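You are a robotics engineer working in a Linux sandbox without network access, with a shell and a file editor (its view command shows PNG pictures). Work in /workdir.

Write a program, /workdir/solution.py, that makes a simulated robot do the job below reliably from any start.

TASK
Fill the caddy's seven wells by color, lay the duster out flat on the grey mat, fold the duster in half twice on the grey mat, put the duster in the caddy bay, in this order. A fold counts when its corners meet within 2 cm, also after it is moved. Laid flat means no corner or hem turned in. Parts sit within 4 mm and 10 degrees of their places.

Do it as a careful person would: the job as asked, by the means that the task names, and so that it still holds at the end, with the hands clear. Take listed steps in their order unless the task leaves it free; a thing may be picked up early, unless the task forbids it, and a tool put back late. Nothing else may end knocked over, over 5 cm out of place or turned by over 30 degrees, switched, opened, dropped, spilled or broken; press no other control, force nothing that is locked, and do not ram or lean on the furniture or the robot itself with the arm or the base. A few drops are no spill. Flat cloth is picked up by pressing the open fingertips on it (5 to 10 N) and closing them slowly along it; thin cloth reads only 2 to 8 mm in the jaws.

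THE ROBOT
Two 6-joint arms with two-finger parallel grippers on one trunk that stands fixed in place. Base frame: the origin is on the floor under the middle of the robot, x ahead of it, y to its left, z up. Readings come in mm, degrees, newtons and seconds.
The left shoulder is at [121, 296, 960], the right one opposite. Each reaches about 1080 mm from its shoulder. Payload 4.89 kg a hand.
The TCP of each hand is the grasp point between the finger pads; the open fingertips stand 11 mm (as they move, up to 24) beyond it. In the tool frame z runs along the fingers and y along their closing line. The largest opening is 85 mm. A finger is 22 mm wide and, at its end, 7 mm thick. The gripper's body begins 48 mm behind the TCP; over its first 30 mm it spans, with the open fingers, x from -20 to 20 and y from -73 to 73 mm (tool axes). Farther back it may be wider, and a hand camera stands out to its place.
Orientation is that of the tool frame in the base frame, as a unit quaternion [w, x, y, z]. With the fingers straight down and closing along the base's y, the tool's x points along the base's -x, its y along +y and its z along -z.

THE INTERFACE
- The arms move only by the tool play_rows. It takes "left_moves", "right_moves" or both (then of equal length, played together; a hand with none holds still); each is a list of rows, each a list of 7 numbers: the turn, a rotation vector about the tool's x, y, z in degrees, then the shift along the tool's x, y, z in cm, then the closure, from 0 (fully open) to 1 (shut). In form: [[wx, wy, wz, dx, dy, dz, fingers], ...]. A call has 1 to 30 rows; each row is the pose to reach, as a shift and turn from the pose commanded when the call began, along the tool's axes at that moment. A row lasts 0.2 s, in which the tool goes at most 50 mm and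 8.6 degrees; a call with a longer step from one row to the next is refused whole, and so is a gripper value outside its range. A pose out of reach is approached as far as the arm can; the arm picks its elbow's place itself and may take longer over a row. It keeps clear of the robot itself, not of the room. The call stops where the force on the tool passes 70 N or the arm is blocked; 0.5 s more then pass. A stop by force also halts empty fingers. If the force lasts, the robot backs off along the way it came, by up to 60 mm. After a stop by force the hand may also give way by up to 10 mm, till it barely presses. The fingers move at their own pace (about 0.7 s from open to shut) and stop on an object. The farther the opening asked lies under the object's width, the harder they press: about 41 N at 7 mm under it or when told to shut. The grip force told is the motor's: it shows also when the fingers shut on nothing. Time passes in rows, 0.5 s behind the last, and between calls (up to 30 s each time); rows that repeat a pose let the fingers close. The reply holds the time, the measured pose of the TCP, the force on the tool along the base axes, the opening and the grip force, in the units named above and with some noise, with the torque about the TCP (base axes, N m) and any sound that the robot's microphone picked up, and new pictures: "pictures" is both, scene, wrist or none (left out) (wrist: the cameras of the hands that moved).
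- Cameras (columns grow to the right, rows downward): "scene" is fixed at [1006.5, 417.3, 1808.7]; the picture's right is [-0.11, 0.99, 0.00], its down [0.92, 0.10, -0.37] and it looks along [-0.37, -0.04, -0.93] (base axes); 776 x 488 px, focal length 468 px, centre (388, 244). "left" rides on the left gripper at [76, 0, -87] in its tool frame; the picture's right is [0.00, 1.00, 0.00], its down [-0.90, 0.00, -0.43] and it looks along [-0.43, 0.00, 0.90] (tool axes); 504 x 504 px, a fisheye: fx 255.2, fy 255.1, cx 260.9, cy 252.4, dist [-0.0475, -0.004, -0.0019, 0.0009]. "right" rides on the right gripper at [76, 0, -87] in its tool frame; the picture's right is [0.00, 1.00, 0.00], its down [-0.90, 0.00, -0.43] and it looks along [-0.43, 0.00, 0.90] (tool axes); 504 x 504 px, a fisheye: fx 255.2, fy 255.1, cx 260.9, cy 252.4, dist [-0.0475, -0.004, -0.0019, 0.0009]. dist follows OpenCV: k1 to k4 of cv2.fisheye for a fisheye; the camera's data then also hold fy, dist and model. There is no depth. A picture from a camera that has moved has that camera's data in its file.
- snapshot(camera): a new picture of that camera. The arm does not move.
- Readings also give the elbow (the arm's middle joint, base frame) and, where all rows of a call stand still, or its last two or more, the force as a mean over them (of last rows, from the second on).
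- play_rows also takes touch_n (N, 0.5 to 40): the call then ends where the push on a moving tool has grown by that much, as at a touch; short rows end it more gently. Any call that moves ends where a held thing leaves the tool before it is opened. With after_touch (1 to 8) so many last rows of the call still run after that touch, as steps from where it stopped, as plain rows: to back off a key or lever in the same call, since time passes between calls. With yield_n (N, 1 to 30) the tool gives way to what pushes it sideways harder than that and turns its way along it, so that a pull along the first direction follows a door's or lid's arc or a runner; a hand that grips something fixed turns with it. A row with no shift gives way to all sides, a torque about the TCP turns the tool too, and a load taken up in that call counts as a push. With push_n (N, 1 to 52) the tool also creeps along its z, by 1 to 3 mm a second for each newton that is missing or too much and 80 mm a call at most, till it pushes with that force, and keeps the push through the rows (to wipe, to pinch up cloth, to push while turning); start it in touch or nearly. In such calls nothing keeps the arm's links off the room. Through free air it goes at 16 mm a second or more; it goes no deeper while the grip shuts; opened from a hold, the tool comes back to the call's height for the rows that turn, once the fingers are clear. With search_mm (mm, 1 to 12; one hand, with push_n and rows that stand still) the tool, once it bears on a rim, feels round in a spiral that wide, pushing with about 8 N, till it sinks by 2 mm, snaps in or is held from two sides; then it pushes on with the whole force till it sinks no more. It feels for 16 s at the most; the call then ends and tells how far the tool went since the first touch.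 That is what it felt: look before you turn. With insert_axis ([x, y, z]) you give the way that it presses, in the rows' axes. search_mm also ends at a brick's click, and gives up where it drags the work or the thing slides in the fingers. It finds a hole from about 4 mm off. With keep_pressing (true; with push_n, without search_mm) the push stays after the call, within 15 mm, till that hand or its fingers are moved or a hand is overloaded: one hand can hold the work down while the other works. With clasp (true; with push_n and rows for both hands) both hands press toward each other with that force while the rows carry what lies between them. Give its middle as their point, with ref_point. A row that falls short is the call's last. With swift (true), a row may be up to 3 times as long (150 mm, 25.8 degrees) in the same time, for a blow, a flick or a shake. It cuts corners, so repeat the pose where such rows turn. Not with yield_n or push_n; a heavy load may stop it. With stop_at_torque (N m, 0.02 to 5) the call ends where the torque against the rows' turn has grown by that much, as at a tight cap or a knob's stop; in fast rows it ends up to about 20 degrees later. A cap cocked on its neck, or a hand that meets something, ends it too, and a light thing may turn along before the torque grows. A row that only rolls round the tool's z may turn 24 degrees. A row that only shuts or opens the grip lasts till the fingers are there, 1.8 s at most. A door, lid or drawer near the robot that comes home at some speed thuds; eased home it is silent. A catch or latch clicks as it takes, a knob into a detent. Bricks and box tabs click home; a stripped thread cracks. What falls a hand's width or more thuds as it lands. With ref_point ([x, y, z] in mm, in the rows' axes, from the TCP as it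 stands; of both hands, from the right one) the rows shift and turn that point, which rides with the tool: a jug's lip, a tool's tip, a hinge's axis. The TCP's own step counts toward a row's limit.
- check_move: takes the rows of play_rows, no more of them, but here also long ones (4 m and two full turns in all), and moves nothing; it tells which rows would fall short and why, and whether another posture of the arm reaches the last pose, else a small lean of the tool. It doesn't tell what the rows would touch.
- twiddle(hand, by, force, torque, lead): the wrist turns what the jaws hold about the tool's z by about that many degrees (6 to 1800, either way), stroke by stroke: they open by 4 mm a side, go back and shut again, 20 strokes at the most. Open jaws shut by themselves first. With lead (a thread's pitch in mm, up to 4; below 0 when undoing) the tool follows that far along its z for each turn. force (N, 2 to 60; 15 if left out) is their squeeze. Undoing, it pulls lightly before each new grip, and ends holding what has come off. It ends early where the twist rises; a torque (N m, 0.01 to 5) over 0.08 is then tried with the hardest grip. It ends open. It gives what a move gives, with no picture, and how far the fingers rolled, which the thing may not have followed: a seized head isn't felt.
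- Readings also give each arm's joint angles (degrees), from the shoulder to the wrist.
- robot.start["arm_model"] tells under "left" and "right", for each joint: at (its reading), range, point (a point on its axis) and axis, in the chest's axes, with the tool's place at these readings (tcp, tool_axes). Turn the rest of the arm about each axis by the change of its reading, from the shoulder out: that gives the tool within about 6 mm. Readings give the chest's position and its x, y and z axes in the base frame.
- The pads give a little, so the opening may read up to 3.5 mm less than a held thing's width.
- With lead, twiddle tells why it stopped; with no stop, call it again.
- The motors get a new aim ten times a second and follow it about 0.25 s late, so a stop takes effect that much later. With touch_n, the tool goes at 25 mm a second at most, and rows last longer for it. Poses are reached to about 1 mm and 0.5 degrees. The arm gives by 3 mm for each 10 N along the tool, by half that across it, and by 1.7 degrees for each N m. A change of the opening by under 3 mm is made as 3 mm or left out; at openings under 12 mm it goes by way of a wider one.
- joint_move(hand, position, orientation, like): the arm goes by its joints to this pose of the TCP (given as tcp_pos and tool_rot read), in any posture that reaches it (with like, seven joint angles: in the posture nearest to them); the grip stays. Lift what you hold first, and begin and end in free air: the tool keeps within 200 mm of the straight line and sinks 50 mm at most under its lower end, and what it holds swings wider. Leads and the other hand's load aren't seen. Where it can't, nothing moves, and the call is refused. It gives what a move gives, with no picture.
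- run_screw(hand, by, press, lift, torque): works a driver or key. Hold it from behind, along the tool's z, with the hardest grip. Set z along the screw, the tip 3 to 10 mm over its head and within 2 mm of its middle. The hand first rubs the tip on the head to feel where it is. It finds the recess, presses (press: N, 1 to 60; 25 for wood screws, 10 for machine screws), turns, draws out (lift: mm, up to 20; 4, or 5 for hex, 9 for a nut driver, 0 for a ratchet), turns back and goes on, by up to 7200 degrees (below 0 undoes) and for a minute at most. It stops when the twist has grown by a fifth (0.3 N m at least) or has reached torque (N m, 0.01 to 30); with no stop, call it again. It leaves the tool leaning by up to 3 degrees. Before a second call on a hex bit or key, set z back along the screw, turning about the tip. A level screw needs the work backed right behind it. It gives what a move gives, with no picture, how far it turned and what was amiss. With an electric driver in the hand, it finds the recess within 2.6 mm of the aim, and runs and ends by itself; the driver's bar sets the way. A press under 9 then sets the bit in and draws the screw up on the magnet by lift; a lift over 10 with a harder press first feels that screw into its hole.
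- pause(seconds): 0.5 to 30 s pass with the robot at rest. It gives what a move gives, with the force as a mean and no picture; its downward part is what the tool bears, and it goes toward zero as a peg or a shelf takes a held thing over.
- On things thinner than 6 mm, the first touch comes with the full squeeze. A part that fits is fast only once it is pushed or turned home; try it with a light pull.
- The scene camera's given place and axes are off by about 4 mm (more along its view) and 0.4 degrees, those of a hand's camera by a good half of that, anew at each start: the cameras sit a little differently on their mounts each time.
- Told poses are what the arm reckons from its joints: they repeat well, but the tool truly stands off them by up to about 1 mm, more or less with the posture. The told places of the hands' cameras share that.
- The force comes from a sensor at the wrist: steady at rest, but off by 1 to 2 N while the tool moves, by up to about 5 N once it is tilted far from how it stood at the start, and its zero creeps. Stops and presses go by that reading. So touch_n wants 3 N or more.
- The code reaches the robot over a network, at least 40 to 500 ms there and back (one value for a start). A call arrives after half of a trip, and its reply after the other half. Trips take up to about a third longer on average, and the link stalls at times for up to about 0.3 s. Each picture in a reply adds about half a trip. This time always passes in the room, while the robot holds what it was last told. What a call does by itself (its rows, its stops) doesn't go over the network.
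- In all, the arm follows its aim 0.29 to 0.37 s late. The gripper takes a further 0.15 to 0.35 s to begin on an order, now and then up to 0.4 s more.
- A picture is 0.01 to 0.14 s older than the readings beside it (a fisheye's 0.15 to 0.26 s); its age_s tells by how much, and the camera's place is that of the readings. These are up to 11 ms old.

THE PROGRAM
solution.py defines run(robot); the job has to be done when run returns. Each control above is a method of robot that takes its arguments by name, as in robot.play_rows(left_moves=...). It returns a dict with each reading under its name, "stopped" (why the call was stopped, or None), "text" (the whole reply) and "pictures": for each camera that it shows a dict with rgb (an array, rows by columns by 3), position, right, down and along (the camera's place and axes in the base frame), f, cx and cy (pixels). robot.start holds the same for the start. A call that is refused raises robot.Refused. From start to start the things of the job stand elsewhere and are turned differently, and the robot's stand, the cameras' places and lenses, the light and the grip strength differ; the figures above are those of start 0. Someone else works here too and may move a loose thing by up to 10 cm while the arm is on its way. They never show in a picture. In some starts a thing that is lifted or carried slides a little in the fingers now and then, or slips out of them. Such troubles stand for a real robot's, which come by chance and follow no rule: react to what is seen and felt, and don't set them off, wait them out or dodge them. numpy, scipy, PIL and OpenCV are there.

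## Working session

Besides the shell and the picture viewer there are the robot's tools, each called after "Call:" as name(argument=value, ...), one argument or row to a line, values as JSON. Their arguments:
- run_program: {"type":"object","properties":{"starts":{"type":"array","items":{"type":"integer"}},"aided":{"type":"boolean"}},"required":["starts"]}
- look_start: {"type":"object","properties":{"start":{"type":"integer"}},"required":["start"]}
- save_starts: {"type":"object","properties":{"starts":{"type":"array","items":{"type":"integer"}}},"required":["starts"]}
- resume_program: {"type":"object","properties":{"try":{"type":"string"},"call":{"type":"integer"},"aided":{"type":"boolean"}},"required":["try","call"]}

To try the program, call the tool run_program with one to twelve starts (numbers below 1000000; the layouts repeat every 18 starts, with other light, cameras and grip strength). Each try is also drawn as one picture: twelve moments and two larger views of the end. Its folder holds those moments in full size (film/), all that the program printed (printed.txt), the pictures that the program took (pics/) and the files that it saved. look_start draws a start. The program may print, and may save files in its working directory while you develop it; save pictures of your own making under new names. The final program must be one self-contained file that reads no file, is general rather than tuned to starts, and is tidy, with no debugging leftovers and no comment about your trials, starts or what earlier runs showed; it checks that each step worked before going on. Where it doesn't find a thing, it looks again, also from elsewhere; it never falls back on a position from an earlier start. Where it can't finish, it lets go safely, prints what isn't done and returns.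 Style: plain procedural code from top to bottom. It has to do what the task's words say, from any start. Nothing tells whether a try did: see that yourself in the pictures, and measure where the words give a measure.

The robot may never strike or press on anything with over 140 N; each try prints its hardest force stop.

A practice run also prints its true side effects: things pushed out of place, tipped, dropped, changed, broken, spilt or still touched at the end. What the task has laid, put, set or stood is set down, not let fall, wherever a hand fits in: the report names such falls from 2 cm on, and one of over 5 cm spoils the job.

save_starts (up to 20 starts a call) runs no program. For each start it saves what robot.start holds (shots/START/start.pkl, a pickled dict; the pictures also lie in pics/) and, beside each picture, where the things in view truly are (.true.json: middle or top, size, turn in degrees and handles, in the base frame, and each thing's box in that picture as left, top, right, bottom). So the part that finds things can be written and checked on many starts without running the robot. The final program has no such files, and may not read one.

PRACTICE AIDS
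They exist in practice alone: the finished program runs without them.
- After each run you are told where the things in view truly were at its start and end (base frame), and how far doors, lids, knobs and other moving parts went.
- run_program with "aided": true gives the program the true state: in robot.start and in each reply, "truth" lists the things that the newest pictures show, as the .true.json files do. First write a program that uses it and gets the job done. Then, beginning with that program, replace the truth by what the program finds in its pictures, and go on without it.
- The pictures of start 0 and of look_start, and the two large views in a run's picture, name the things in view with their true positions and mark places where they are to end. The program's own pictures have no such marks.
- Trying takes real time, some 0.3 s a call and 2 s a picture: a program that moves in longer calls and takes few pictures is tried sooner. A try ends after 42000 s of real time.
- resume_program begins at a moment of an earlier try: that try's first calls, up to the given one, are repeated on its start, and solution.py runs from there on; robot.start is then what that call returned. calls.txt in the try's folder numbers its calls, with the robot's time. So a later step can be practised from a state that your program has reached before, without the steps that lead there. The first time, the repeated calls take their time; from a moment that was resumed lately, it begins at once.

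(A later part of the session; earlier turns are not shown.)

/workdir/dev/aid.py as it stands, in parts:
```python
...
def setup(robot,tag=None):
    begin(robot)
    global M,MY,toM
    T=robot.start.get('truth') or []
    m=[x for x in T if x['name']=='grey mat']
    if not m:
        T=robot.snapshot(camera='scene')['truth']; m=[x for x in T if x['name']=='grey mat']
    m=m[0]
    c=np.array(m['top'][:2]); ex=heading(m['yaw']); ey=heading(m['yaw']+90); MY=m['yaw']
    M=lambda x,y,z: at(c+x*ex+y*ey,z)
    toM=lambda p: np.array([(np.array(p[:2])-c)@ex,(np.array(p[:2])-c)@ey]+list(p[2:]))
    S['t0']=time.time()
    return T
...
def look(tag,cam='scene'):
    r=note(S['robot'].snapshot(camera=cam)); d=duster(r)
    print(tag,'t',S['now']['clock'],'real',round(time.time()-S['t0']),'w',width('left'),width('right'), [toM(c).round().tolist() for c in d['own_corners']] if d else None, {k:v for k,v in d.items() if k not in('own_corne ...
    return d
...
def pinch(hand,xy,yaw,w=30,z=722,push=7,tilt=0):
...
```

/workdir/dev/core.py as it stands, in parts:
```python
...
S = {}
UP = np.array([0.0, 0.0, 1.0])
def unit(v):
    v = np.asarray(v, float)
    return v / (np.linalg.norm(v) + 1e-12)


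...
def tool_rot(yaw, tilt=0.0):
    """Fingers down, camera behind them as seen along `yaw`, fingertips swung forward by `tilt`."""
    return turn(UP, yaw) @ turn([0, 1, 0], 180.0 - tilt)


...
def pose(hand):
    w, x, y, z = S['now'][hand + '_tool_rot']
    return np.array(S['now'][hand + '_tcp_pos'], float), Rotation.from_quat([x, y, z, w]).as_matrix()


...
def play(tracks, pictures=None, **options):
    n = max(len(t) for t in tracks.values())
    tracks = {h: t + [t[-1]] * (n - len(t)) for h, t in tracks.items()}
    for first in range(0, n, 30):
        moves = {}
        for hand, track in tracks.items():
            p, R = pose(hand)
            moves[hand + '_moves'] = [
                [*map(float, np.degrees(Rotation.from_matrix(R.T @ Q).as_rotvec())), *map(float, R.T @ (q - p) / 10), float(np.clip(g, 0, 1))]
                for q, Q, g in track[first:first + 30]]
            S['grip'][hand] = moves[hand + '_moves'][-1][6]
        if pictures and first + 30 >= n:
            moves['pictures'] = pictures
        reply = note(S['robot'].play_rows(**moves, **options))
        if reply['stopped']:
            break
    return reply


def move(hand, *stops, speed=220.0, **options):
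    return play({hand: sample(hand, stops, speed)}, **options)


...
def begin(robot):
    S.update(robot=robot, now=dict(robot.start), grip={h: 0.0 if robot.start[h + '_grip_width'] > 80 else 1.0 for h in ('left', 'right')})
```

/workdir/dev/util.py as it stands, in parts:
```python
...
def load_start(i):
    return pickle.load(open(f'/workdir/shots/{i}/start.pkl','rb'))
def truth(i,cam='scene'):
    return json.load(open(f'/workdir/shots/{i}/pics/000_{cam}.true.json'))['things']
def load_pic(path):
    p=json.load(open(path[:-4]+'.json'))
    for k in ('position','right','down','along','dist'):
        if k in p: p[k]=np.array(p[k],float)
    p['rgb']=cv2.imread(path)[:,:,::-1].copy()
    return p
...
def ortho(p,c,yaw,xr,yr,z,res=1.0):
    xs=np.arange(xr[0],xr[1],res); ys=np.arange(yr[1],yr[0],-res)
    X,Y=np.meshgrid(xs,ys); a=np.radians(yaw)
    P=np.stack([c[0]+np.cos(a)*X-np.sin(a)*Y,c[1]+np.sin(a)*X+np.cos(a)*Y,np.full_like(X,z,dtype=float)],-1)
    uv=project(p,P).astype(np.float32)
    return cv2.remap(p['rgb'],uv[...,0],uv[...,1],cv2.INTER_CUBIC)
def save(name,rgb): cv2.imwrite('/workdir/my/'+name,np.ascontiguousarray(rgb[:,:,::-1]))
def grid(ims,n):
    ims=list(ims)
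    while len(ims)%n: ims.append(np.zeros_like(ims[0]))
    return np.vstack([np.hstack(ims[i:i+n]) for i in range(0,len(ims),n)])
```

View /workdir/my/a.png

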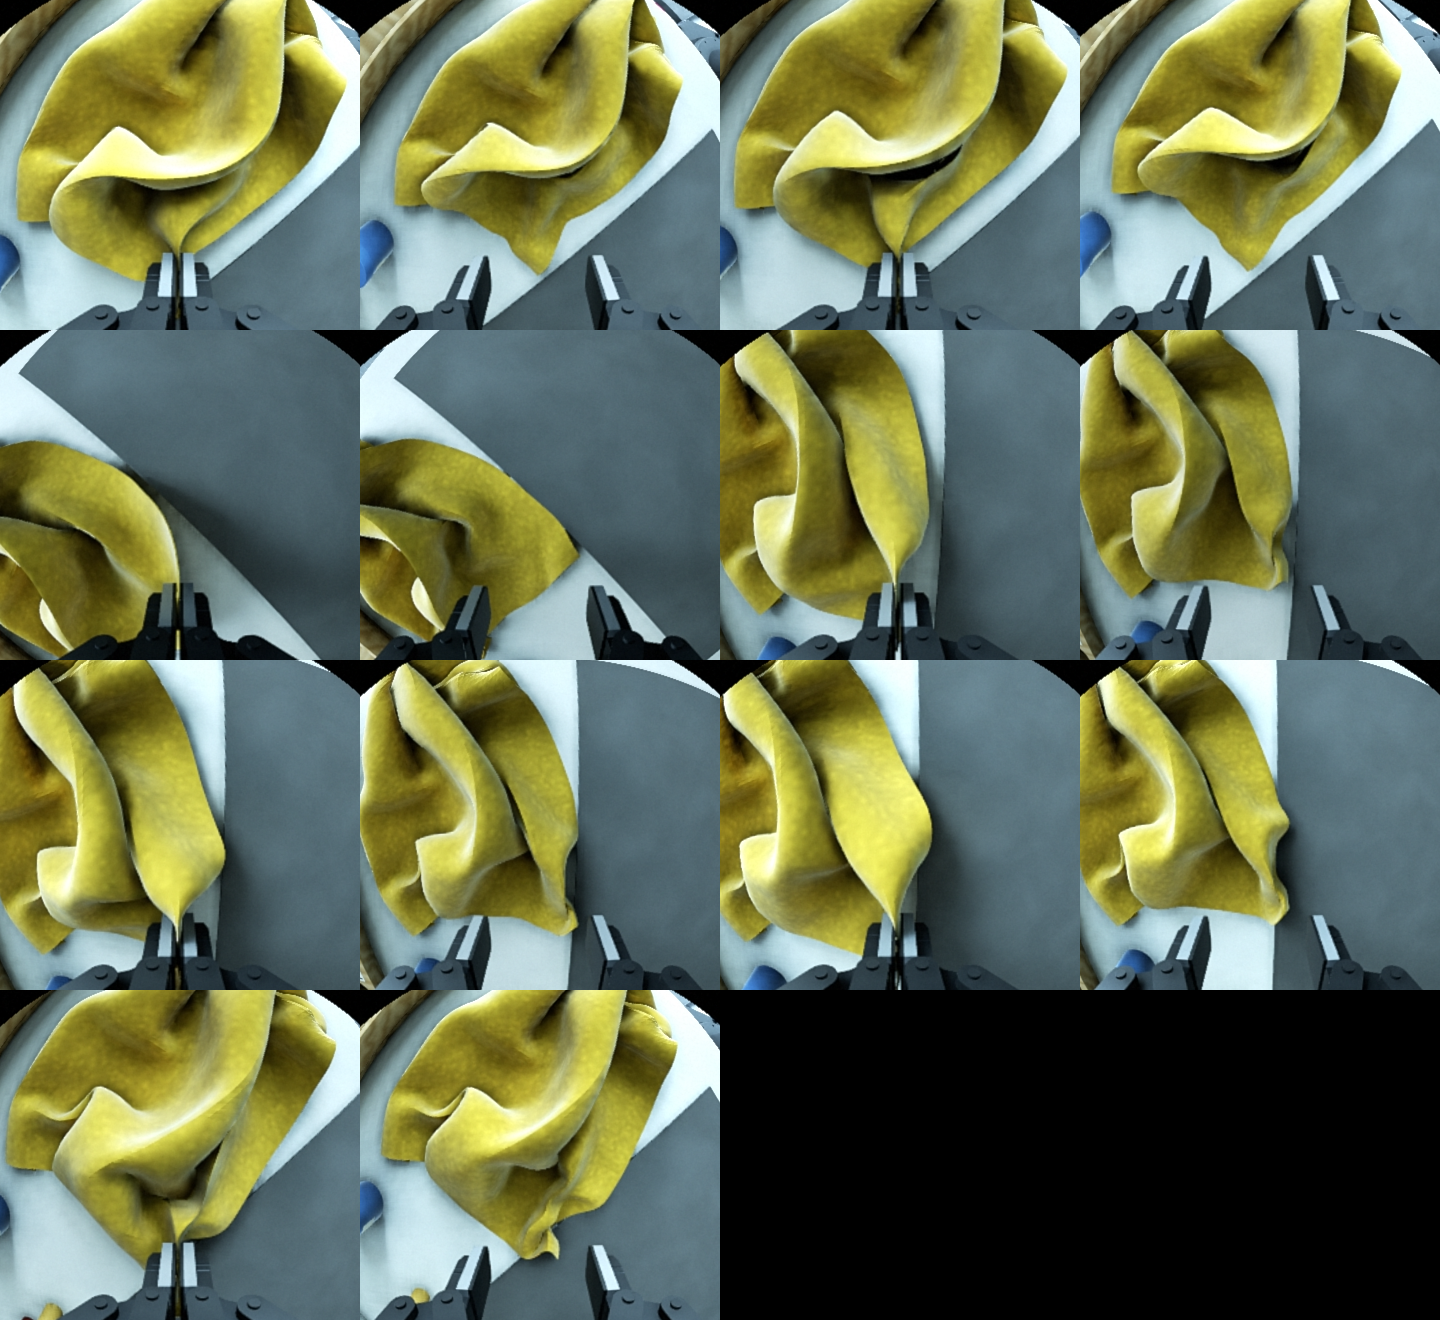

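```bash
cd /workdir/dev && cat > e2.py <<'EOF'

def run(robot):
    setup(robot)
    d=look('start')
    c=toM(d['own_corners'][3])
    h='right'
    move(h,(M(250,-150,950),tool_rot(MY+90)))
    pinch(h,M(c[0]+22,c[1]-22,0),MY+135,w=45,z=720)
    p=pose(h)[0]
    move(h,(p+UP*100,None),speed=100); look('up60')
    move(h,(M(200,-100,1000),None),speed=150); look('up')
    move(h,(M(150,-100,1200),None),speed=150); look('up2')
    move('left',(M(-100,-300,1000),tool_rot(MY+35,70)),speed=150); look('side','left')
    move(h,(None,tool_rot(MY+45))); look('side','left')
    move(h,(None,tool_rot(MY-45))); look('side','left')
    move(h,(None,tool_rot(MY+45)),(None,tool_rot(MY+135)),(None,tool_rot(MY+225))); look('side','left')
    move('left',(M(-200,-500,1100),tool_rot(MY+90,0)),speed=150)
    move(h,(M(150,100,1150),tool_rot(MY+135,10)),(M(-150,-150,770),tool_rot(MY+135)),speed=150); look('down')
    move(h,(M(-150,-150,752),None),(None,None,0.4,3),(M(-150,-150,850),None),(M(250,-400,1000),None)); look('done')
EOF
cat core.py aid.py e2.py > ../solution.py
cat > show.py <<'EOF'
import sys,glob,re
from util import *
# usage: show.py run matx maty yaw [first last]
def mat_of(run):
    i=int(re.search(r'start(\d+)',run).group(1))%18
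    m=[x for x in truth(i) if x['name']=='grey mat'][0]
    return m['top'],m['yaw']
def show(run,a=1,b=999,n=4,size=380,only=None,xr=(-300,400),yr=(-350,350)):
    run=glob.glob(f'/workdir/runs/{int(run):03d}_*')[0] if str(run).isdigit() else run
    c,yaw=mat_of(run); ims=[]
    for f in sorted(glob.glob(run+'/pics/*.png'),key=lambda f:int(f.split('/')[-1].split('_')[0])):
        k=int(f.split('/')[-1].split('_')[0])
        if not a<=k<=b or (only and only not in f): continue
        p=load_pic(f)
        im=ortho(p,c,yaw,xr,yr,724,(xr[1]-xr[0])/size) if 'scene' in f else p['rgb']
        im=cv2.resize(im,(size,size),interpolation=cv2.INTER_AREA)
        cv2.putText(im,f.split('/')[-1][:-4],(4,16),0,0.5,(255,0,0),1); ims.append(im)
    save('a.png',grid(ims,n)); print(len(ims))
if __name__=='__main__':
    show(*[int(x) if x.isdigit() else x for x in sys.argv[1:]])
EOF
```

```text
(no output)
```

Call:
run_program(
  starts=[1],
  aided=true,
)

```text
start 1: the program crashed; ended at 44 s after 23 calls; force stops 0; side effects: tu cloth is still touched; picture: runs/007_start1/film.png
truly, at the start (base frame, mm): paint pot middle [1038.0, -258.0, 746.0], turned 143.0 degrees; paint pot middle [924.0, -332.0, 746.0], turned -59.0 degrees; paint pot middle [851.0, -309.0, 746.0], turned 107.0 degrees; wax stick middle [900.0, -214.0, 745.0], turned -147.0 degrees; wax stick middle [949.0, -224.0, 745.0], turned -159.0 degrees; wax stick middle [1002.0, -322.0, 745.0], turned 23.0 degrees; wax stick middle [954.0, -394.0, 745.0], turned -109.0 degrees; duster middle [661.0, -273.0, 737.0], its own corners [[633.0, -238.0, 721.0], [553.0, -273.0, 721.0], [793.0, -291.0, 721.0], [759.0, -189.0, 722.0]], 32% lying open; grey mat top [798.0, 25.0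, 722.0], turned -90.0 degrees; caddy bay top [686.0, -483.0, 726.0], turned -90.0 degrees
truly, at the end (base frame, mm): paint pot middle [1038.0, -258.0, 746.0], turned 143.0 degrees; paint pot middle [924.0, -332.0, 746.0], turned -59.0 degrees; paint pot middle [851.0, -309.0, 746.0], turned 107.0 degrees; wax stick middle [900.0, -214.0, 745.0], turned -147.0 degrees; wax stick middle [949.0, -224.0, 745.0], turned -159.0 degrees; wax stick middle [1002.0, -322.0, 745.0], turned 23.0 degrees; wax stick middle [954.0, -394.0, 745.0], turned -109.0 degrees; duster middle [825.0, -114.0, 952.0], its own corners [[808.0, -96.0, 890.0], [829.0, -119.0, 766.0], [900.0, -114.0, 889.0], [835.0, -94.0, 1158.0]], 14% lying open; grey mat top [798.0, 25.0, 722.0], turned -90.0 degrees; caddy bay top [686.0, -483.0, 726.0], turned -90.0 degrees
start t 0.0 real 1 w 85.2 85.2 [[263.0, -165.0, 721.0], [298.0, -245.0, 721.0], [316.0, -5.0, 721.0], [214.0, -39.0, 722.0]] {'top_z': 779.0, 'lies_open': 0.32}
  touch 722.05 [ 0.5 -0.8  0.5]
  shut 724.45 [ 1.1 -0.4  5.4] 1.6 None
up60 t 13.3 real 33 w 85.2 1.6 [[261.0, -170.0, 721.0], [298.0, -245.0, 721.0], [316.0, -6.0, 721.0], [209.0, -45.0, 831.0]] {'top_z': 831.0, 'lies_open': 0.33}
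up t 15.6 real 42 w 85.2 1.6 [[161.0, -102.0, 727.0], [329.0, -181.0, 721.0], [173.0, -67.0, 727.0], [174.0, -84.0, 989.0]] {'top_z': 989.0, 'lies_open': 0.23}
up2 t 18.0 real 51 w 85.2 1.6 [[126.0, -102.0, 921.0], [130.0, -97.0, 804.0], [192.0, -39.0, 922.0], [125.0, -84.0, 1189.0]] {'top_z': 1189.0, 'lies_open': 0.13}
side t 21.3 real 62 w 85.2 1.6 [[122.0, -114.0, 922.0], [140.0, -98.0, 802.0], [203.0, -30.0, 926.0], [125.0, -84.0, 1189.0]] {'top_z': 1189.0, 'lies_open': 0.14}
side t 24.8 real 77 w 85.2 1.6 [[153.0, -70.0, 924.0], [152.0, -95.0, 803.0], [218.0, -167.0, 929.0], [178.0, -81.0, 1187.0]] {'top_z': 1187.0, 'lies_open': 0.14}
side t 28.3 real 92 w 85.2 1.6 [[181.0, -104.0, 925.0], [155.0, -100.0, 803.0], [93.0, -176.0, 928.0], [169.0, -126.0, 1189.0]] {'top_z': 1189.0, 'lies_open': 0.14}
side t 37.5 real 124 w 85.2 1.6 [[159.0, -126.0, 923.0], [134.0, -93.0, 800.0], [88.0, -80.0, 921.0], [132.0, -123.0, 1189.0]] {'top_z': 1189.0, 'lies_open': 0.13}
Traceback (most recent call last):
  File "solution.py", line 154, in run
    move(h,(M(150,100,1150),tool_rot(MY+135,10)),(M(-150,-150,770),tool_rot(MY+135)),speed=150); look('down')
    ~~~~^^^^^^^^^^^^^^^^^^^^^^^^^^^^^^^^^^^^^^^^^^^^^^^^^^^^^^^^^^^^^^^^^^^^^^^^^^^^^^^^^^^^^^^
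  File "solution.py", line 96, in move
    return play({hand: sample(hand, stops, speed)}, **options)
  File "solution.py", line 89, in play
    reply = note(S['robot'].play_rows(**moves, **options))
                 ~~~~~~~~~~~~~~~~~~~~^^^^^^^^^^^^^^^^^^^^
Refused: row 1 steps farther than a row can; nothing moved
```

```bash
cd /workdir/dev && python3 show.py 7 1 99 4 380; cat ../runs/007_start1/calls.txt
```

```text
8
1 0.1 s snapshot
2 2.6 s play_rows
3 5.0 s play_rows
4 6.6 s play_rows
5 11.5 s play_rows
6 13.3 s play_rows
7 13.5 s snapshot
8 15.6 s play_rows
9 15.8 s snapshot
10 18.0 s play_rows
11 18.2 s snapshot
12 21.3 s play_rows
13 21.5 s snapshot
14 24.8 s play_rows
15 25.0 s snapshot
16 28.3 s play_rows
17 28.6 s snapshot
18 35.5 s play_rows
19 37.5 s play_rows
20 37.6 s snapshot
21 40.8 s play_rows
22 43.4 s play_rows
```

View /workdir/my/a.png

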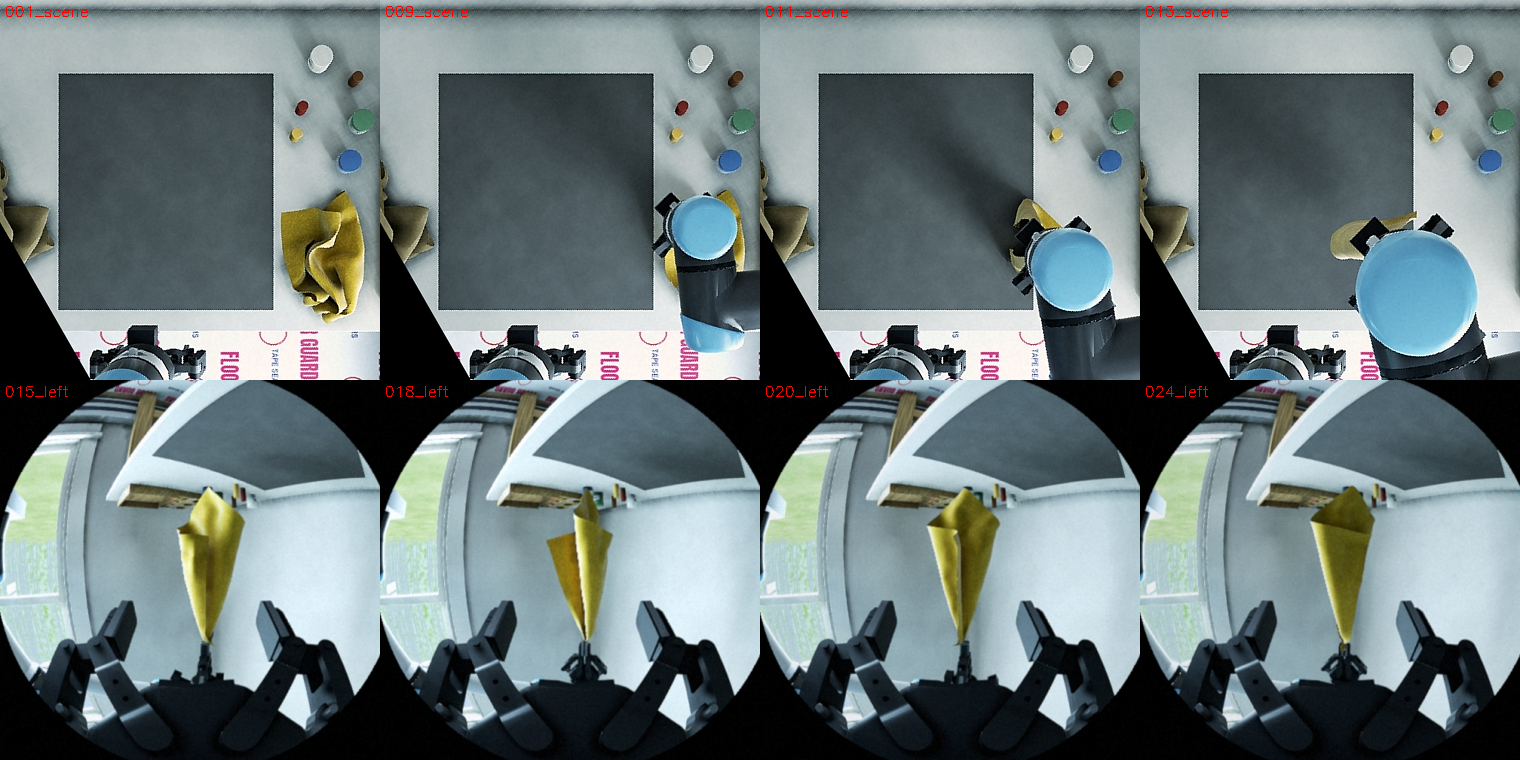

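```bash
cd /workdir/dev && cat > kin.py <<'EOF'


def read_arms(start):
    """Link lengths of both arms, from the arm model."""
    arms = {}
    for hand, model in start['arm_model'].items():
        pts = np.array(model['point']) + start['chest position']
        n = np.array(model['axis'][1])
        flat = lambda v: np.linalg.norm(v - (v @ n) * n)
        along = np.array(model['axis'][5])
        tool_z = np.array(model['axis'][6])
        wrist = pts[5] + ((pts[6] - pts[5]) @ along) * along
        arms[hand] = dict(base=pts[0], side=(wrist - pts[0]) @ n, upper=flat(pts[3] - pts[1]), fore=flat(pts[4] - pts[3]),
                          neck=flat(wrist - pts[4]), hand=abs((np.array(model['tcp']) + start['chest position'] - wrist) @ tool_z))
    return arms


def posture(hand, p, R):
    """Spare reach (mm), roll of the last joint (degrees) and the arm's joints as points, elbow up."""
    arm = S['arms'][hand]
    wrist = p - arm['hand'] * R[:, 2]
    d = wrist - arm['base']
    phi = np.arctan2(d[1], d[0]) - np.arcsin(np.clip(arm['side'] / np.hypot(d[0], d[1]), -1, 1))
    out, n = np.array([np.cos(phi), np.sin(phi), 0.0]), np.array([-np.sin(phi), np.cos(phi), 0.0])
    u = unit(np.cross(R[:, 2], n))
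    e = wrist - arm['neck'] * u - arm['base']
    r, h = e @ out, e[2]
    span = np.hypot(r, h)
    a, b = arm['upper'], arm['fore']
    rise = np.arctan2(h, r) + np.arccos(np.clip((a * a + span * span - b * b) / (2 * a * span), -1, 1))
    elbow = arm['base'] + a * (np.cos(rise) * out + np.sin(rise) * UP)
    roll = np.degrees(np.arctan2(R[:, 1] @ -u, R[:, 0] @ -u))
    return a + b - span, roll, [arm['base'], elbow, arm['base'] + r * out + h * UP, wrist - arm['neck'] * u, wrist, p]
EOF
python3 - <<'EOF'
exec(open('core.py').read()); exec(open('kin.py').read())
from util import load_start
for i in (0,1,9):
    s=load_start(i); S['now']=s; S['arms']=read_arms(s); print(S['arms'])
    for h in ('left','right'):
        m,r,pts=posture(h,*pose(h)); print(h,round(m),round(r,1),s[h+'_joint angles'],np.round(pts[1]),s[h+'_elbow'])
EOF
python3 - <<'EOF'
s=open('/workdir/dev/core.py').read()
s=s.replace("""        if reply['stopped']:
            break
""","""        if reply['stopped'] or any(np.linalg.norm(pose(h)[0] - t[:first + 30][-1][0]) > 6 for h, t in tracks.items()):
            if not options: print('SHORT', reply['stopped'], reply['text'][-300:])
            break
""")
s=s.replace("for h in ('left', 'right')})","for h in ('left', 'right')}, arms=read_arms(robot.start))")
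open('/workdir/dev/core.py','w').write(s)
EOF
cat > e2.py <<'EOF'

def run(robot):
    setup(robot)
    d=look('start')
    c=toM(d['own_corners'][3])
    h='right' if MY<-60 else 'left'
    move(h,(M(250,-150,950),tool_rot(MY+45)))
    pinch(h,M(c[0]+12,c[1]-12,0),MY+45,w=45,z=720)
    p=pose(h)[0]
    move(h,(p+UP*50,None),(M(-150,-60,800),None),(M(-180,-60,750),None),(None,None,0.4,3),(M(-180,-60,850),None),speed=120)
    move(h,(M(0,-50,1000),tool_rot(MY+60)),pictures='wrist')
    move(h,(M(0,-350,1000),tool_rot(MY+60)))
    look('done')
EOF
cat core.py kin.py aid.py e2.py > ../solution.py
```

```text
{'left': {'base': array([ 60.1, 419.9, 960. ]), 'side': np.float64(-134.03040000000001), 'upper': np.float64(424.99049226493963), 'fore': np.float64(392.02006178579467), 'neck': np.float64(99.9890203442457), 'hand': np.float64(241.99029186907015)}, 'right': {'base': array([  60.1, -420.1,  960. ]), 'side': np.float64(133.92684), 'upper': np.float64(425.02156946887914), 'fore': np.float64(391.99195018707616), 'neck': np.float64(99.98103849694677), 'hand': np.float64(242.03002482538403)}}
left 379 -26.1 [-26.1, -17.6, 0.0, 115.4, 97.7, 90.0, -26.2] [ -55.  363. 1365.] [-53.0, 357.2, 1365.1]
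right 239 -34.8 [34.8, 16.5, 0.0, 90.1, 106.6, 90.0, 34.8] [ 159. -351. 1368.] [154.8, -346.1, 1368.1]
{'left': {'base': array([ 60. , 420. , 960.1]), 'side': np.float64(-133.97313999999997), 'upper': np.float64(425.00674359367196), 'fore': np.float64(391.9693989220039), 'neck': np.float64(100.0453779087188), 'hand': np.float64(242.02015032639994)}, 'right': {'base': array([  60. , -420. ,  960.1]), 'side': np.float64(133.99225), 'upper': np.float64(424.9684309036995), 'fore': np.float64(392.02761310090153), 'neck': np.float64(99.93757378871068), 'hand': np.float64(242.05006776654005)}}
left 205 27.4 [27.3, 21.1, 0.0, 83.1, 104.1, 90.0, 27.4] [ 196.  350. 1357.] [193.0, 343.9, 1355.9]
right 382 16.5 [-16.5, -14.7, 0.0, 115.9, 101.2, 90.0, -16.5] [ -43. -390. 1371.] [-41.0, -383.2, 1370.9]
{'left': {'base': array([ 60., 420., 960.]), 'side': np.float64(-133.97825999999998), 'upper': np.float64(425.000653290774), 'fore': np.float64(392.03907185353006), 'neck': np.float64(99.98422240233569), 'hand': np.float64(242.06008240704065)}, 'right': {'base': array([  60., -420.,  960.]), 'side': np.float64(134.0101), 'upper': np.float64(424.983028271127), 'fore': np.float64(391.94889570164435), 'neck': np.float64(100.05614849482507), 'hand': np.float64(242.07043759873696)}}
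left 215 28.3 [28.3, 23.3, 0.0, 85.1, 108.4, 90.0, 28.3] [ 208.  340. 1350.] [204.8, 334.0, 1349.9]
right 339 34.9 [-35.0, 1.7, 0.0, 108.5, 110.1, 90.0, -34.9] [  70. -427. 1385.] [74.0, -421.0, 1385.2]
```

Call:
run_program(
  starts=[0,1,2,3,4,8],
  aided=true,
)

```text
start 0: the program ran to its end; ended at 24 s after 10 calls; force stops 0; side effects: none; picture: runs/008_start0/film.png
truly, at the start (base frame, mm): paint pot middle [902.0, 544.0, 746.0], turned -174.0 degrees; paint pot middle [1018.0, 430.0, 746.0], turned 88.0 degrees; paint pot middle [834.0, 450.0, 746.0], turned -53.0 degrees; wax stick middle [976.0, 555.0, 745.0], turned -111.0 degrees; wax stick middle [899.0, 426.0, 745.0], turned 79.0 degrees; wax stick middle [957.0, 597.0, 745.0], turned 116.0 degrees; wax stick middle [907.0, 341.0, 745.0], turned 9.0 degrees; duster middle [750.0, 270.0, 736.0], its own corners [[678.0, 295.0, 721.0], [650.0, 208.0, 721.0], [849.0, 327.0, 722.0], [785.0, 398.0, 722.0]], 35% lying open; grey mat top [582.0, 547.0, 722.0], turned -45.0 degrees; caddy bay top [862.0, 108.0, 726.0], turned -45.0 degrees
truly, at the end (base frame, mm): paint pot middle [902.0, 544.0, 746.0], turned -174.0 degrees; paint pot middle [1018.0, 430.0, 746.0], turned 88.0 degrees; paint pot middle [834.0, 450.0, 746.0], turned -53.0 degrees; wax stick middle [976.0, 555.0, 745.0], turned -111.0 degrees; wax stick middle [899.0, 426.0, 745.0], turned 79.0 degrees; wax stick middle [957.0, 597.0, 745.0], turned 116.0 degrees; wax stick middle [907.0, 341.0, 745.0], turned 9.0 degrees; duster middle [515.0, 505.0, 728.0], its own corners [[443.0, 387.0, 723.0], [581.0, 328.0, 723.0], [675.0, 600.0, 723.0], [408.0, 646.0, 723.0]], 74% lying open; grey mat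 top [582.0, 547.0, 722.0], turned -45.0 degrees; caddy bay top [862.0, 108.0, 726.0], turned -45.0 degrees
start t 0.0 real 1 w 85.2 85.2 [[246.0, -110.0, 721.0], [288.0, -192.0, 721.0], [344.0, 33.0, 722.0], [249.0, 38.0, 722.0]] {'top_z': 773.0, 'lies_open': 0.35}
  touch 720.95 [-0.1  0.5  2.8]
  shut 723.45 [-0.9 -1.6  6.5] 2.0 None
done t 24.2 real 85 w 50.8 85.2 [[15.0, -211.0, 723.0], [154.0, -156.0, 723.0], [28.0, 103.0, 723.0], [-193.0, -53.0, 723.0]] {'top_z': 760.0, 'lies_open': 0.74}

start 1: the program ran to its end; ended at 19 s after 9 calls; force stops 0; side effects: none; picture: runs/008_start1/film.png
truly, at the start (base frame, mm): paint pot middle [1038.0, -258.0, 746.0], turned 143.0 degrees; paint pot middle [924.0, -332.0, 746.0], turned -59.0 degrees; paint pot middle [851.0, -309.0, 746.0], turned 107.0 degrees; wax stick middle [900.0, -214.0, 745.0], turned -147.0 degrees; wax stick middle [949.0, -224.0, 745.0], turned -159.0 degrees; wax stick middle [1002.0, -322.0, 745.0], turned 23.0 degrees; wax stick middle [954.0, -394.0, 745.0], turned -109.0 degrees; duster middle [661.0, -273.0, 737.0], its own corners [[633.0, -238.0, 721.0], [553.0, -273.0, 721.0], [793.0, -291.0, 721.0], [759.0, -189.0, 722.0]], 32% lying open; grey mat top [798.0, 25.0, 722.0], turned -90.0 degrees; caddy bay top [686.0, -483.0, 726.0], turned -90.0 degrees
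truly, at the end (base frame, mm): paint pot middle [1038.0, -258.0, 746.0], turned 143.0 degrees; paint pot middle [924.0, -332.0, 746.0], turned -59.0 degrees; paint pot middle [851.0, -309.0, 746.0], turned 107.0 degrees; wax stick middle [900.0, -214.0, 745.0], turned -147.0 degrees; wax stick middle [949.0, -224.0, 745.0], turned -159.0 degrees; wax stick middle [1002.0, -322.0, 745.0], turned 23.0 degrees; wax stick middle [954.0, -394.0, 745.0], turned -109.0 degrees; duster middle [703.0, -24.0, 729.0], its own corners [[594.0, -47.0, 725.0], [620.0, -192.0, 723.0], [885.0, -83.0, 723.0], [738.0, 159.0, 722.0]], 77% lying open; grey mat top [798.0, 25.0, 722.0], turned -90.0 degrees; caddy bay top [686.0, -483.0, 726.0], turned -90.0 degrees; work shorts middle [768.0, 380.0, 746.0], its own corners (two of the hem, then the upper outer ends) [[845.0, 352.0, 721.0], [668.0, 344.0, 721.0], [779.0, 384.0, 741.0], [789.0, 355.0, 748.0]], the middle of its top edge [840.0, 339.0, 744.0], 21% lying open
start t 0.0 real 1 w 85.2 85.2 [[263.0, -165.0, 721.0], [298.0, -245.0, 721.0], [316.0, -5.0, 721.0], [214.0, -39.0, 722.0]] {'top_z': 779.0, 'lies_open': 0.32}
  touch 722.35 [ 0.7 -1.3  0.2]
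  shut 724.05 [-1.8 -1.2  7.4] 1.9 None
SHORT None t of reach, approached as far as the arm can: row 18 (row 18: the arm would meet the other arm; short by 21.0 mm and 0.0 degrees)
right joints allow a turn about the tool's z of: [100.0, -250.0]
chest position: [0.0, -0.0, 960.1]
chest axes: [[1.0, 0.0001, 0.0], [-0.0001, 1.0, 0.0], [0.0, 0.0, 1.0]]
SHORT None ht hand out of reach, approached as far as the arm can: row 1 (row 1: the arm would meet the other arm; short by 6.0 mm and 0.0 degrees)
right joints allow a turn about the tool's z of: [100.0, -240.0]
chest position: [0.0, -0.0, 960.1]
chest axes: [[1.0, 0.0, 0.0], [0.0, 1.0, 0.0], [0.0, 0.0, 1.0]]
SHORT None t hand out of reach, approached as far as the arm can: row 1 (row 1: the arm would meet the other arm; short by 43.0 mm and 2.0 degrees)
right joints allow a turn about the tool's z of: [100.0, -240.0]
chest position: [0.0, -0.0, 960.1]
chest axes: [[1.0, 0.0, 0.0], [0.0, 1.0, 0.0], [0.0, 0.0, 1.0]]
done t 19.1 real 62 w 85.2 50.9 [[72.0, -204.0, 725.0], [217.0, -178.0, 723.0], [108.0, 87.0, 723.0], [-134.0, -60.0, 722.0]] {'top_z': 764.0, 'lies_open': 0.77}

start 2: the program ran to its end; ended at 22 s after 9 calls; force stops 0; side effects: none; picture: runs/008_start2/film.png
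truly, at the start (base frame, mm): paint pot middle [976.0, 505.0, 746.0], turned -54.0 degrees; paint pot middle [882.0, 413.0, 746.0], turned -129.0 degrees; paint pot middle [1037.0, 422.0, 746.0], turned 6.0 degrees; wax stick middle [801.0, 396.0, 745.0], turned -110.0 degrees; wax stick middle [822.0, 462.0, 745.0], turned 156.0 degrees; wax stick middle [890.0, 506.0, 745.0], turned -163.0 degrees; wax stick middle [864.0, 334.0, 745.0], turned 61.0 degrees; duster middle [702.0, 249.0, 734.0], its own corners [[645.0, 282.0, 721.0], [618.0, 176.0, 721.0], [809.0, 311.0, 722.0], [704.0, 382.0, 722.0]], 36% lying open; grey mat top [582.0, 547.0, 722.0], turned -45.0 degrees; caddy bay top [862.0, 108.0, 726.0], turned -45.0 degrees
truly, at the end (base frame, mm): paint pot middle [976.0, 505.0, 746.0], turned -54.0 degrees; paint pot middle [882.0, 413.0, 746.0], turned -129.0 degrees; paint pot middle [1037.0, 422.0, 746.0], turned 6.0 degrees; wax stick middle [801.0, 396.0, 745.0], turned -110.0 degrees; wax stick middle [822.0, 462.0, 745.0], turned 156.0 degrees; wax stick middle [890.0, 506.0, 745.0], turned -163.0 degrees; wax stick middle [864.0, 334.0, 745.0], turned 61.0 degrees; duster middle [702.0, 250.0, 734.0], its own corners [[645.0, 282.0, 721.0], [618.0, 176.0, 721.0], [809.0, 311.0, 722.0], [706.0, 382.0, 724.0]], 37% lying open; grey mat top [582.0, 547.0, 722.0], turned -45.0 degrees; caddy bay top [862.0, 108.0, 726.0], turned -45.0 degrees
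start t 0.0 real 1 w 85.2 85.2 [[232.0, -143.0, 721.0], [288.0, -237.0, 721.0], [327.0, -6.0, 722.0], [203.0, -30.0, 722.0]] {'top_z': 777.0, 'lies_open': 0.36}
  touch 723.75 [ 0.3 -0.1 -0.2]
  shut 726.05 [-0.4  0.3  0.2] 11.2 stopped in row 8 (left hand): the held thing left the tool; the commanded pose is now the measured one
done t 21.9 real 45 w 50.8 85.2 [[232.0, -143.0, 721.0], [288.0, -237.0, 721.0], [327.0, -6.0, 722.0], [204.0, -29.0, 724.0]] {'top_z': 776.0, 'lies_open': 0.37}

start 3: the program ran to its end; ended at 21 s after 9 calls; force stops 0; side effects: none; picture: runs/008_start3/film.png
truly, at the start (base frame, mm): paint pot middle [931.0, -249.0, 746.0], turned -151.0 degrees; paint pot middle [926.0, -325.0, 746.0], turned 73.0 degrees; paint pot middle [1018.0, -252.0, 746.0], turned 13.0 degrees; wax stick middle [869.0, -263.0, 745.0], turned -116.0 degrees; wax stick middle [827.0, -264.0, 745.0], turned -18.0 degrees; wax stick middle [1026.0, -364.0, 745.0], turned 45.0 degrees; wax stick middle [830.0, -346.0, 745.0], turned -105.0 degrees; duster middle [654.0, -272.0, 735.0], its own corners [[638.0, -208.0, 721.0], [557.0, -256.0, 721.0], [773.0, -309.0, 721.0], [727.0, -180.0, 722.0]], 32% lying open; grey mat top [798.0, 25.0, 722.0], turned -90.0 degrees; caddy bay top [686.0, -483.0, 726.0], turned -90.0 degrees; touch-up caddy middle [748.0, -483.0, 738.0], turned -90.0 degrees
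truly, at the end (base frame, mm): paint pot middle [931.0, -249.0, 746.0], turned -151.0 degrees; paint pot middle [926.0, -325.0, 746.0], turned 73.0 degrees; paint pot middle [1018.0, -252.0, 746.0], turned 13.0 degrees; wax stick middle [869.0, -263.0, 745.0], turned -116.0 degrees; wax stick middle [827.0, -264.0, 745.0], turned -18.0 degrees; wax stick middle [1026.0, -364.0, 745.0], turned 45.0 degrees; wax stick middle [830.0, -346.0, 745.0], turned -105.0 degrees; duster middle [656.0, -271.0, 735.0], its own corners [[638.0, -208.0, 721.0], [557.0, -256.0, 721.0], [774.0, -309.0, 721.0], [738.0, -176.0, 722.0]], 34% lying open; grey mat top [798.0, 25.0, 722.0], turned -90.0 degrees; caddy bay top [686.0, -483.0, 726.0], turned -90.0 degrees; work shorts middle [768.0, 380.0, 746.0], its own corners (two of the hem, then the upper outer ends) [[845.0, 352.0, 721.0], [668.0, 344.0, 721.0], [779.0, 384.0, 741.0], [789.0, 355.0, 748.0]], the middle of its top edge [840.0, 339.0, 744.0], 21% lying open
start t 0.0 real 1 w 85.1 85.1 [[233.0, -160.0, 721.0], [281.0, -241.0, 721.0], [334.0, -25.0, 721.0], [205.0, -71.0, 722.0]] {'top_z': 770.0, 'lies_open': 0.32}
  touch 722.65 [-0.5 -0.2  0.5]
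  shut 724.95 [ 0.   0.1 -0.5] 15.2 stopped in row 7 (right hand): the held thing left the tool; the commanded pose is now the measured one
SHORT None t hand out of reach, approached as far as the arm can: row 30 (row 30: the arm would meet the other arm; short by 8.0 mm and 0.0 degrees)
right joints allow a turn about the tool's z of: [90.0, -250.0]
chest position: [0.0, -0.1, 959.9]
chest axes: [[1.0, 0.0, 0.0], [0.0, 1.0, 0.0], [0.0, 0.0, 1.0]]
SHORT None ht hand out of reach, approached as far as the arm can: row 1 (row 1: the arm would meet the other arm; short by 40.0 mm and 3.0 degrees)
right joints allow a turn about the tool's z of: [90.0, -250.0]
chest position: [0.0, -0.1, 959.9]
chest axes: [[1.0, 0.0, 0.0], [0.0, 1.0, 0.0], [0.0, 0.0, 1.0]]
SHORT None ht hand out of reach, approached as far as the arm can: row 1 (row 1: the arm would meet the other arm; short by 42.0 mm and 2.0 degrees)
right joints allow a turn about the tool's z of: [90.0, -250.0]
chest position: [0.0, -0.1, 959.9]
chest axes: [[1.0, 0.0, 0.0], [0.0, 1.0, 0.0], [0.0, 0.0, 1.0]]
done t 20.5 real 38 w 85.1 50.7 [[233.0, -160.0, 721.0], [281.0, -241.0, 721.0], [334.0, -24.0, 721.0], [201.0, -60.0, 722.0]] {'top_z': 769.0, 'lies_open': 0.34}

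start 4: the program ran to its end; ended at 21 s after 9 calls; force stops 0; side effects: none; picture: runs/008_start4/film.png
truly, at the start (base frame, mm): paint pot middle [943.0, 476.0, 746.0], turned 171.0 degrees; paint pot middle [767.0, 414.0, 746.0], turned -110.0 degrees; paint pot middle [876.0, 512.0, 746.0], turned -42.0 degrees; wax stick middle [897.0, 418.0, 745.0], turned -79.0 degrees; wax stick middle [1024.0, 444.0, 745.0], turned -57.0 degrees; wax stick middle [818.0, 451.0, 745.0], turned 143.0 degrees; wax stick middle [993.0, 343.0, 745.0], turned 149.0 degrees; duster middle [702.0, 254.0, 734.0], its own corners [[618.0, 275.0, 721.0], [609.0, 188.0, 721.0], [796.0, 315.0, 721.0], [699.0, 380.0, 728.0]], 37% lying open; grey mat top [582.0, 547.0, 722.0], turned -45.0 degrees; caddy bay top [862.0, 108.0, 726.0], turned -45.0 degrees; work shorts middle [310.0, 776.0, 746.0], its own corners (two of the hem, then the upper outer ends) [[384.0, 811.0, 721.0], [265.0, 680.0, 721.0], [314.0, 787.0, 741.0], [342.0, 773.0, 748.0]], the middle of its top edge [389.0, 798.0, 744.0], 21% lying open
truly, at the end (base frame, mm): paint pot middle [943.0, 476.0, 746.0], turned 171.0 degrees; paint pot middle [767.0, 414.0, 746.0], turned -110.0 degrees; paint pot middle [876.0, 512.0, 746.0], turned -42.0 degrees; wax stick middle [897.0, 418.0, 745.0], turned -79.0 degrees; wax stick middle [1024.0, 444.0, 745.0], turned -57.0 degrees; wax stick middle [818.0, 451.0, 745.0], turned 143.0 degrees; wax stick middle [993.0, 343.0, 745.0], turned 149.0 degrees; duster middle [701.0, 255.0, 733.0], its own corners [[618.0, 275.0, 721.0], [609.0, 188.0, 721.0], [796.0, 315.0, 721.0], [700.0, 370.0, 728.0]], 37% lying open; grey mat top [582.0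, 547.0, 722.0], turned -45.0 degrees; caddy bay top [862.0, 108.0, 726.0], turned -45.0 degrees
start t 0.0 real 1 w 85.0 85.0 [[218.0, -167.0, 721.0], [273.0, -235.0, 721.0], [315.0, -13.0, 721.0], [201.0, -35.0, 728.0]] {'top_z': 772.0, 'lies_open': 0.37}
  touch 722.15 [ 0.4 -0.4  1.6]
  shut 723.55 [0.4 0.9 7.2] 0.0 None
SHORT stopped in row 3 (left hand): the held thing left the tool; the commanded pose is now the measured one ow: [167.9, -362.8, 1367.0]
left joints allow a turn about the tool's z of: [160.0, -180.0]
chest position: [0.1, -0.2, 960.1]
chest axes: [[1.0, 0.0, -0.0001], [0.0, 1.0, 0.0], [0.0001, 0.0, 1.0]]
stopped in row 3 (left hand): the held thing left the tool; the commanded pose is now the measured one
done t 20.0 real 47 w 51.1 85.0 [[218.0, -167.0, 721.0], [273.0, -235.0, 721.0], [315.0, -13.0, 721.0], [209.0, -42.0, 728.0]] {'top_z': 772.0, 'lies_open': 0.37}

start 8: the program ran to its end; ended at 25 s after 10 calls; force stops 0; side effects: none; picture: runs/008_start8/film.png
truly, at the start (base frame, mm): paint pot middle [954.0, 484.0, 746.0], turned 107.0 degrees; paint pot middle [877.0, 432.0, 746.0], turned 144.0 degrees; paint pot middle [829.0, 476.0, 746.0], turned -65.0 degrees; wax stick middle [841.0, 364.0, 745.0], turned 125.0 degrees; wax stick middle [800.0, 432.0, 745.0], turned -42.0 degrees; wax stick middle [1023.0, 472.0, 745.0], turned 164.0 degrees; wax stick middle [812.0, 393.0, 745.0], turned -44.0 degrees; duster middle [708.0, 234.0, 736.0], its own corners [[627.0, 238.0, 721.0], [631.0, 159.0, 721.0], [794.0, 302.0, 721.0], [736.0, 354.0, 722.0]], 32% lying open; grey mat top [582.0, 547.0, 722.0], turned -45.0 degrees; caddy bay top [862.0, 108.0, 726.0], turned -45.0 degrees; work shorts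 middle [310.0, 776.0, 746.0], its own corners (two of the hem, then the upper outer ends) [[384.0, 811.0, 721.0], [265.0, 680.0, 721.0], [314.0, 787.0, 741.0], [342.0, 773.0, 748.0]], the middle of its top edge [389.0, 798.0, 744.0], 21% lying open
truly, at the end (base frame, mm): paint pot middle [954.0, 484.0, 746.0], turned 107.0 degrees; paint pot middle [877.0, 432.0, 746.0], turned 144.0 degrees; paint pot middle [829.0, 476.0, 746.0], turned -65.0 degrees; wax stick middle [841.0, 364.0, 745.0], turned 125.0 degrees; wax stick middle [800.0, 432.0, 745.0], turned -42.0 degrees; wax stick middle [1023.0, 472.0, 745.0], turned 164.0 degrees; wax stick middle [810.0, 395.0, 745.0], turned -48.0 degrees; duster middle [498.0, 499.0, 731.0], its own corners [[410.0, 382.0, 721.0], [507.0, 350.0, 739.0], [666.0, 573.0, 723.0], [407.0, 640.0, 727.0]], 66% lying open; grey mat top [582.0, 547.0, 722.0], turned -45.0 degrees; caddy bay top [862.0, 108.0, 726.0], turned -45.0 degrees
start t 0.0 real 1 w 85.0 85.0 [[250.0, -187.0, 721.0], [309.0, -240.0, 721.0], [323.0, -23.0, 721.0], [245.0, -28.0, 722.0]] {'top_z': 771.0, 'lies_open': 0.32}
  touch 721.75 [ 0.1 -0.3  0.5]
  shut 723.85 [ 0.7 -0.9  6.2] 2.1 None
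done t 24.8 real 80 w 51.1 85.0 [[-5.0, -238.0, 721.0], [86.0, -192.0, 739.0], [41.0, 78.0, 723.0], [-190.0, -58.0, 727.0]] {'top_z': 764.0, 'lies_open': 0.66}
```

```bash
cd /workdir/dev && cat > last.py <<'EOF'
import sys,glob
from show import *
def last(run,n=4,size=380,k=1):
    ims=[]
    for r in sorted(glob.glob(f'/workdir/runs/{int(run):03d}_*'),key=lambda r:int(re.search(r'start(\d+)',r).group(1))):
        c,yaw=mat_of(r)
        for f in sorted(glob.glob(r+'/pics/*_scene.png'))[-k:]:
            im=ortho(load_pic(f),c,yaw,(-300,400),(-350,350),724,700/size)
            cv2.putText(im,r.split('_')[-1]+' '+f.split('/')[-1][:3],(4,16),0,0.5,(255,0,0),1); ims.append(cv2.resize(im,(size,size)))
    save('a.png',grid(ims,n))
if __name__=='__main__': last(*map(int,sys.argv[1:]))
EOF
python3 -c "
from show import *
ims=[]
for s in (0,1,8):
    r=f'/workdir/runs/008_start{s}'; c,yaw=mat_of(r)
    f=sorted(glob.glob(r+'/pics/*_scene.png'))[-1]
    ims.append(ortho(load_pic(f),c,yaw,(-250,250),(-280,220),724,1))
save('a.png',grid(ims,3))
"
```

```text
(no output)
```

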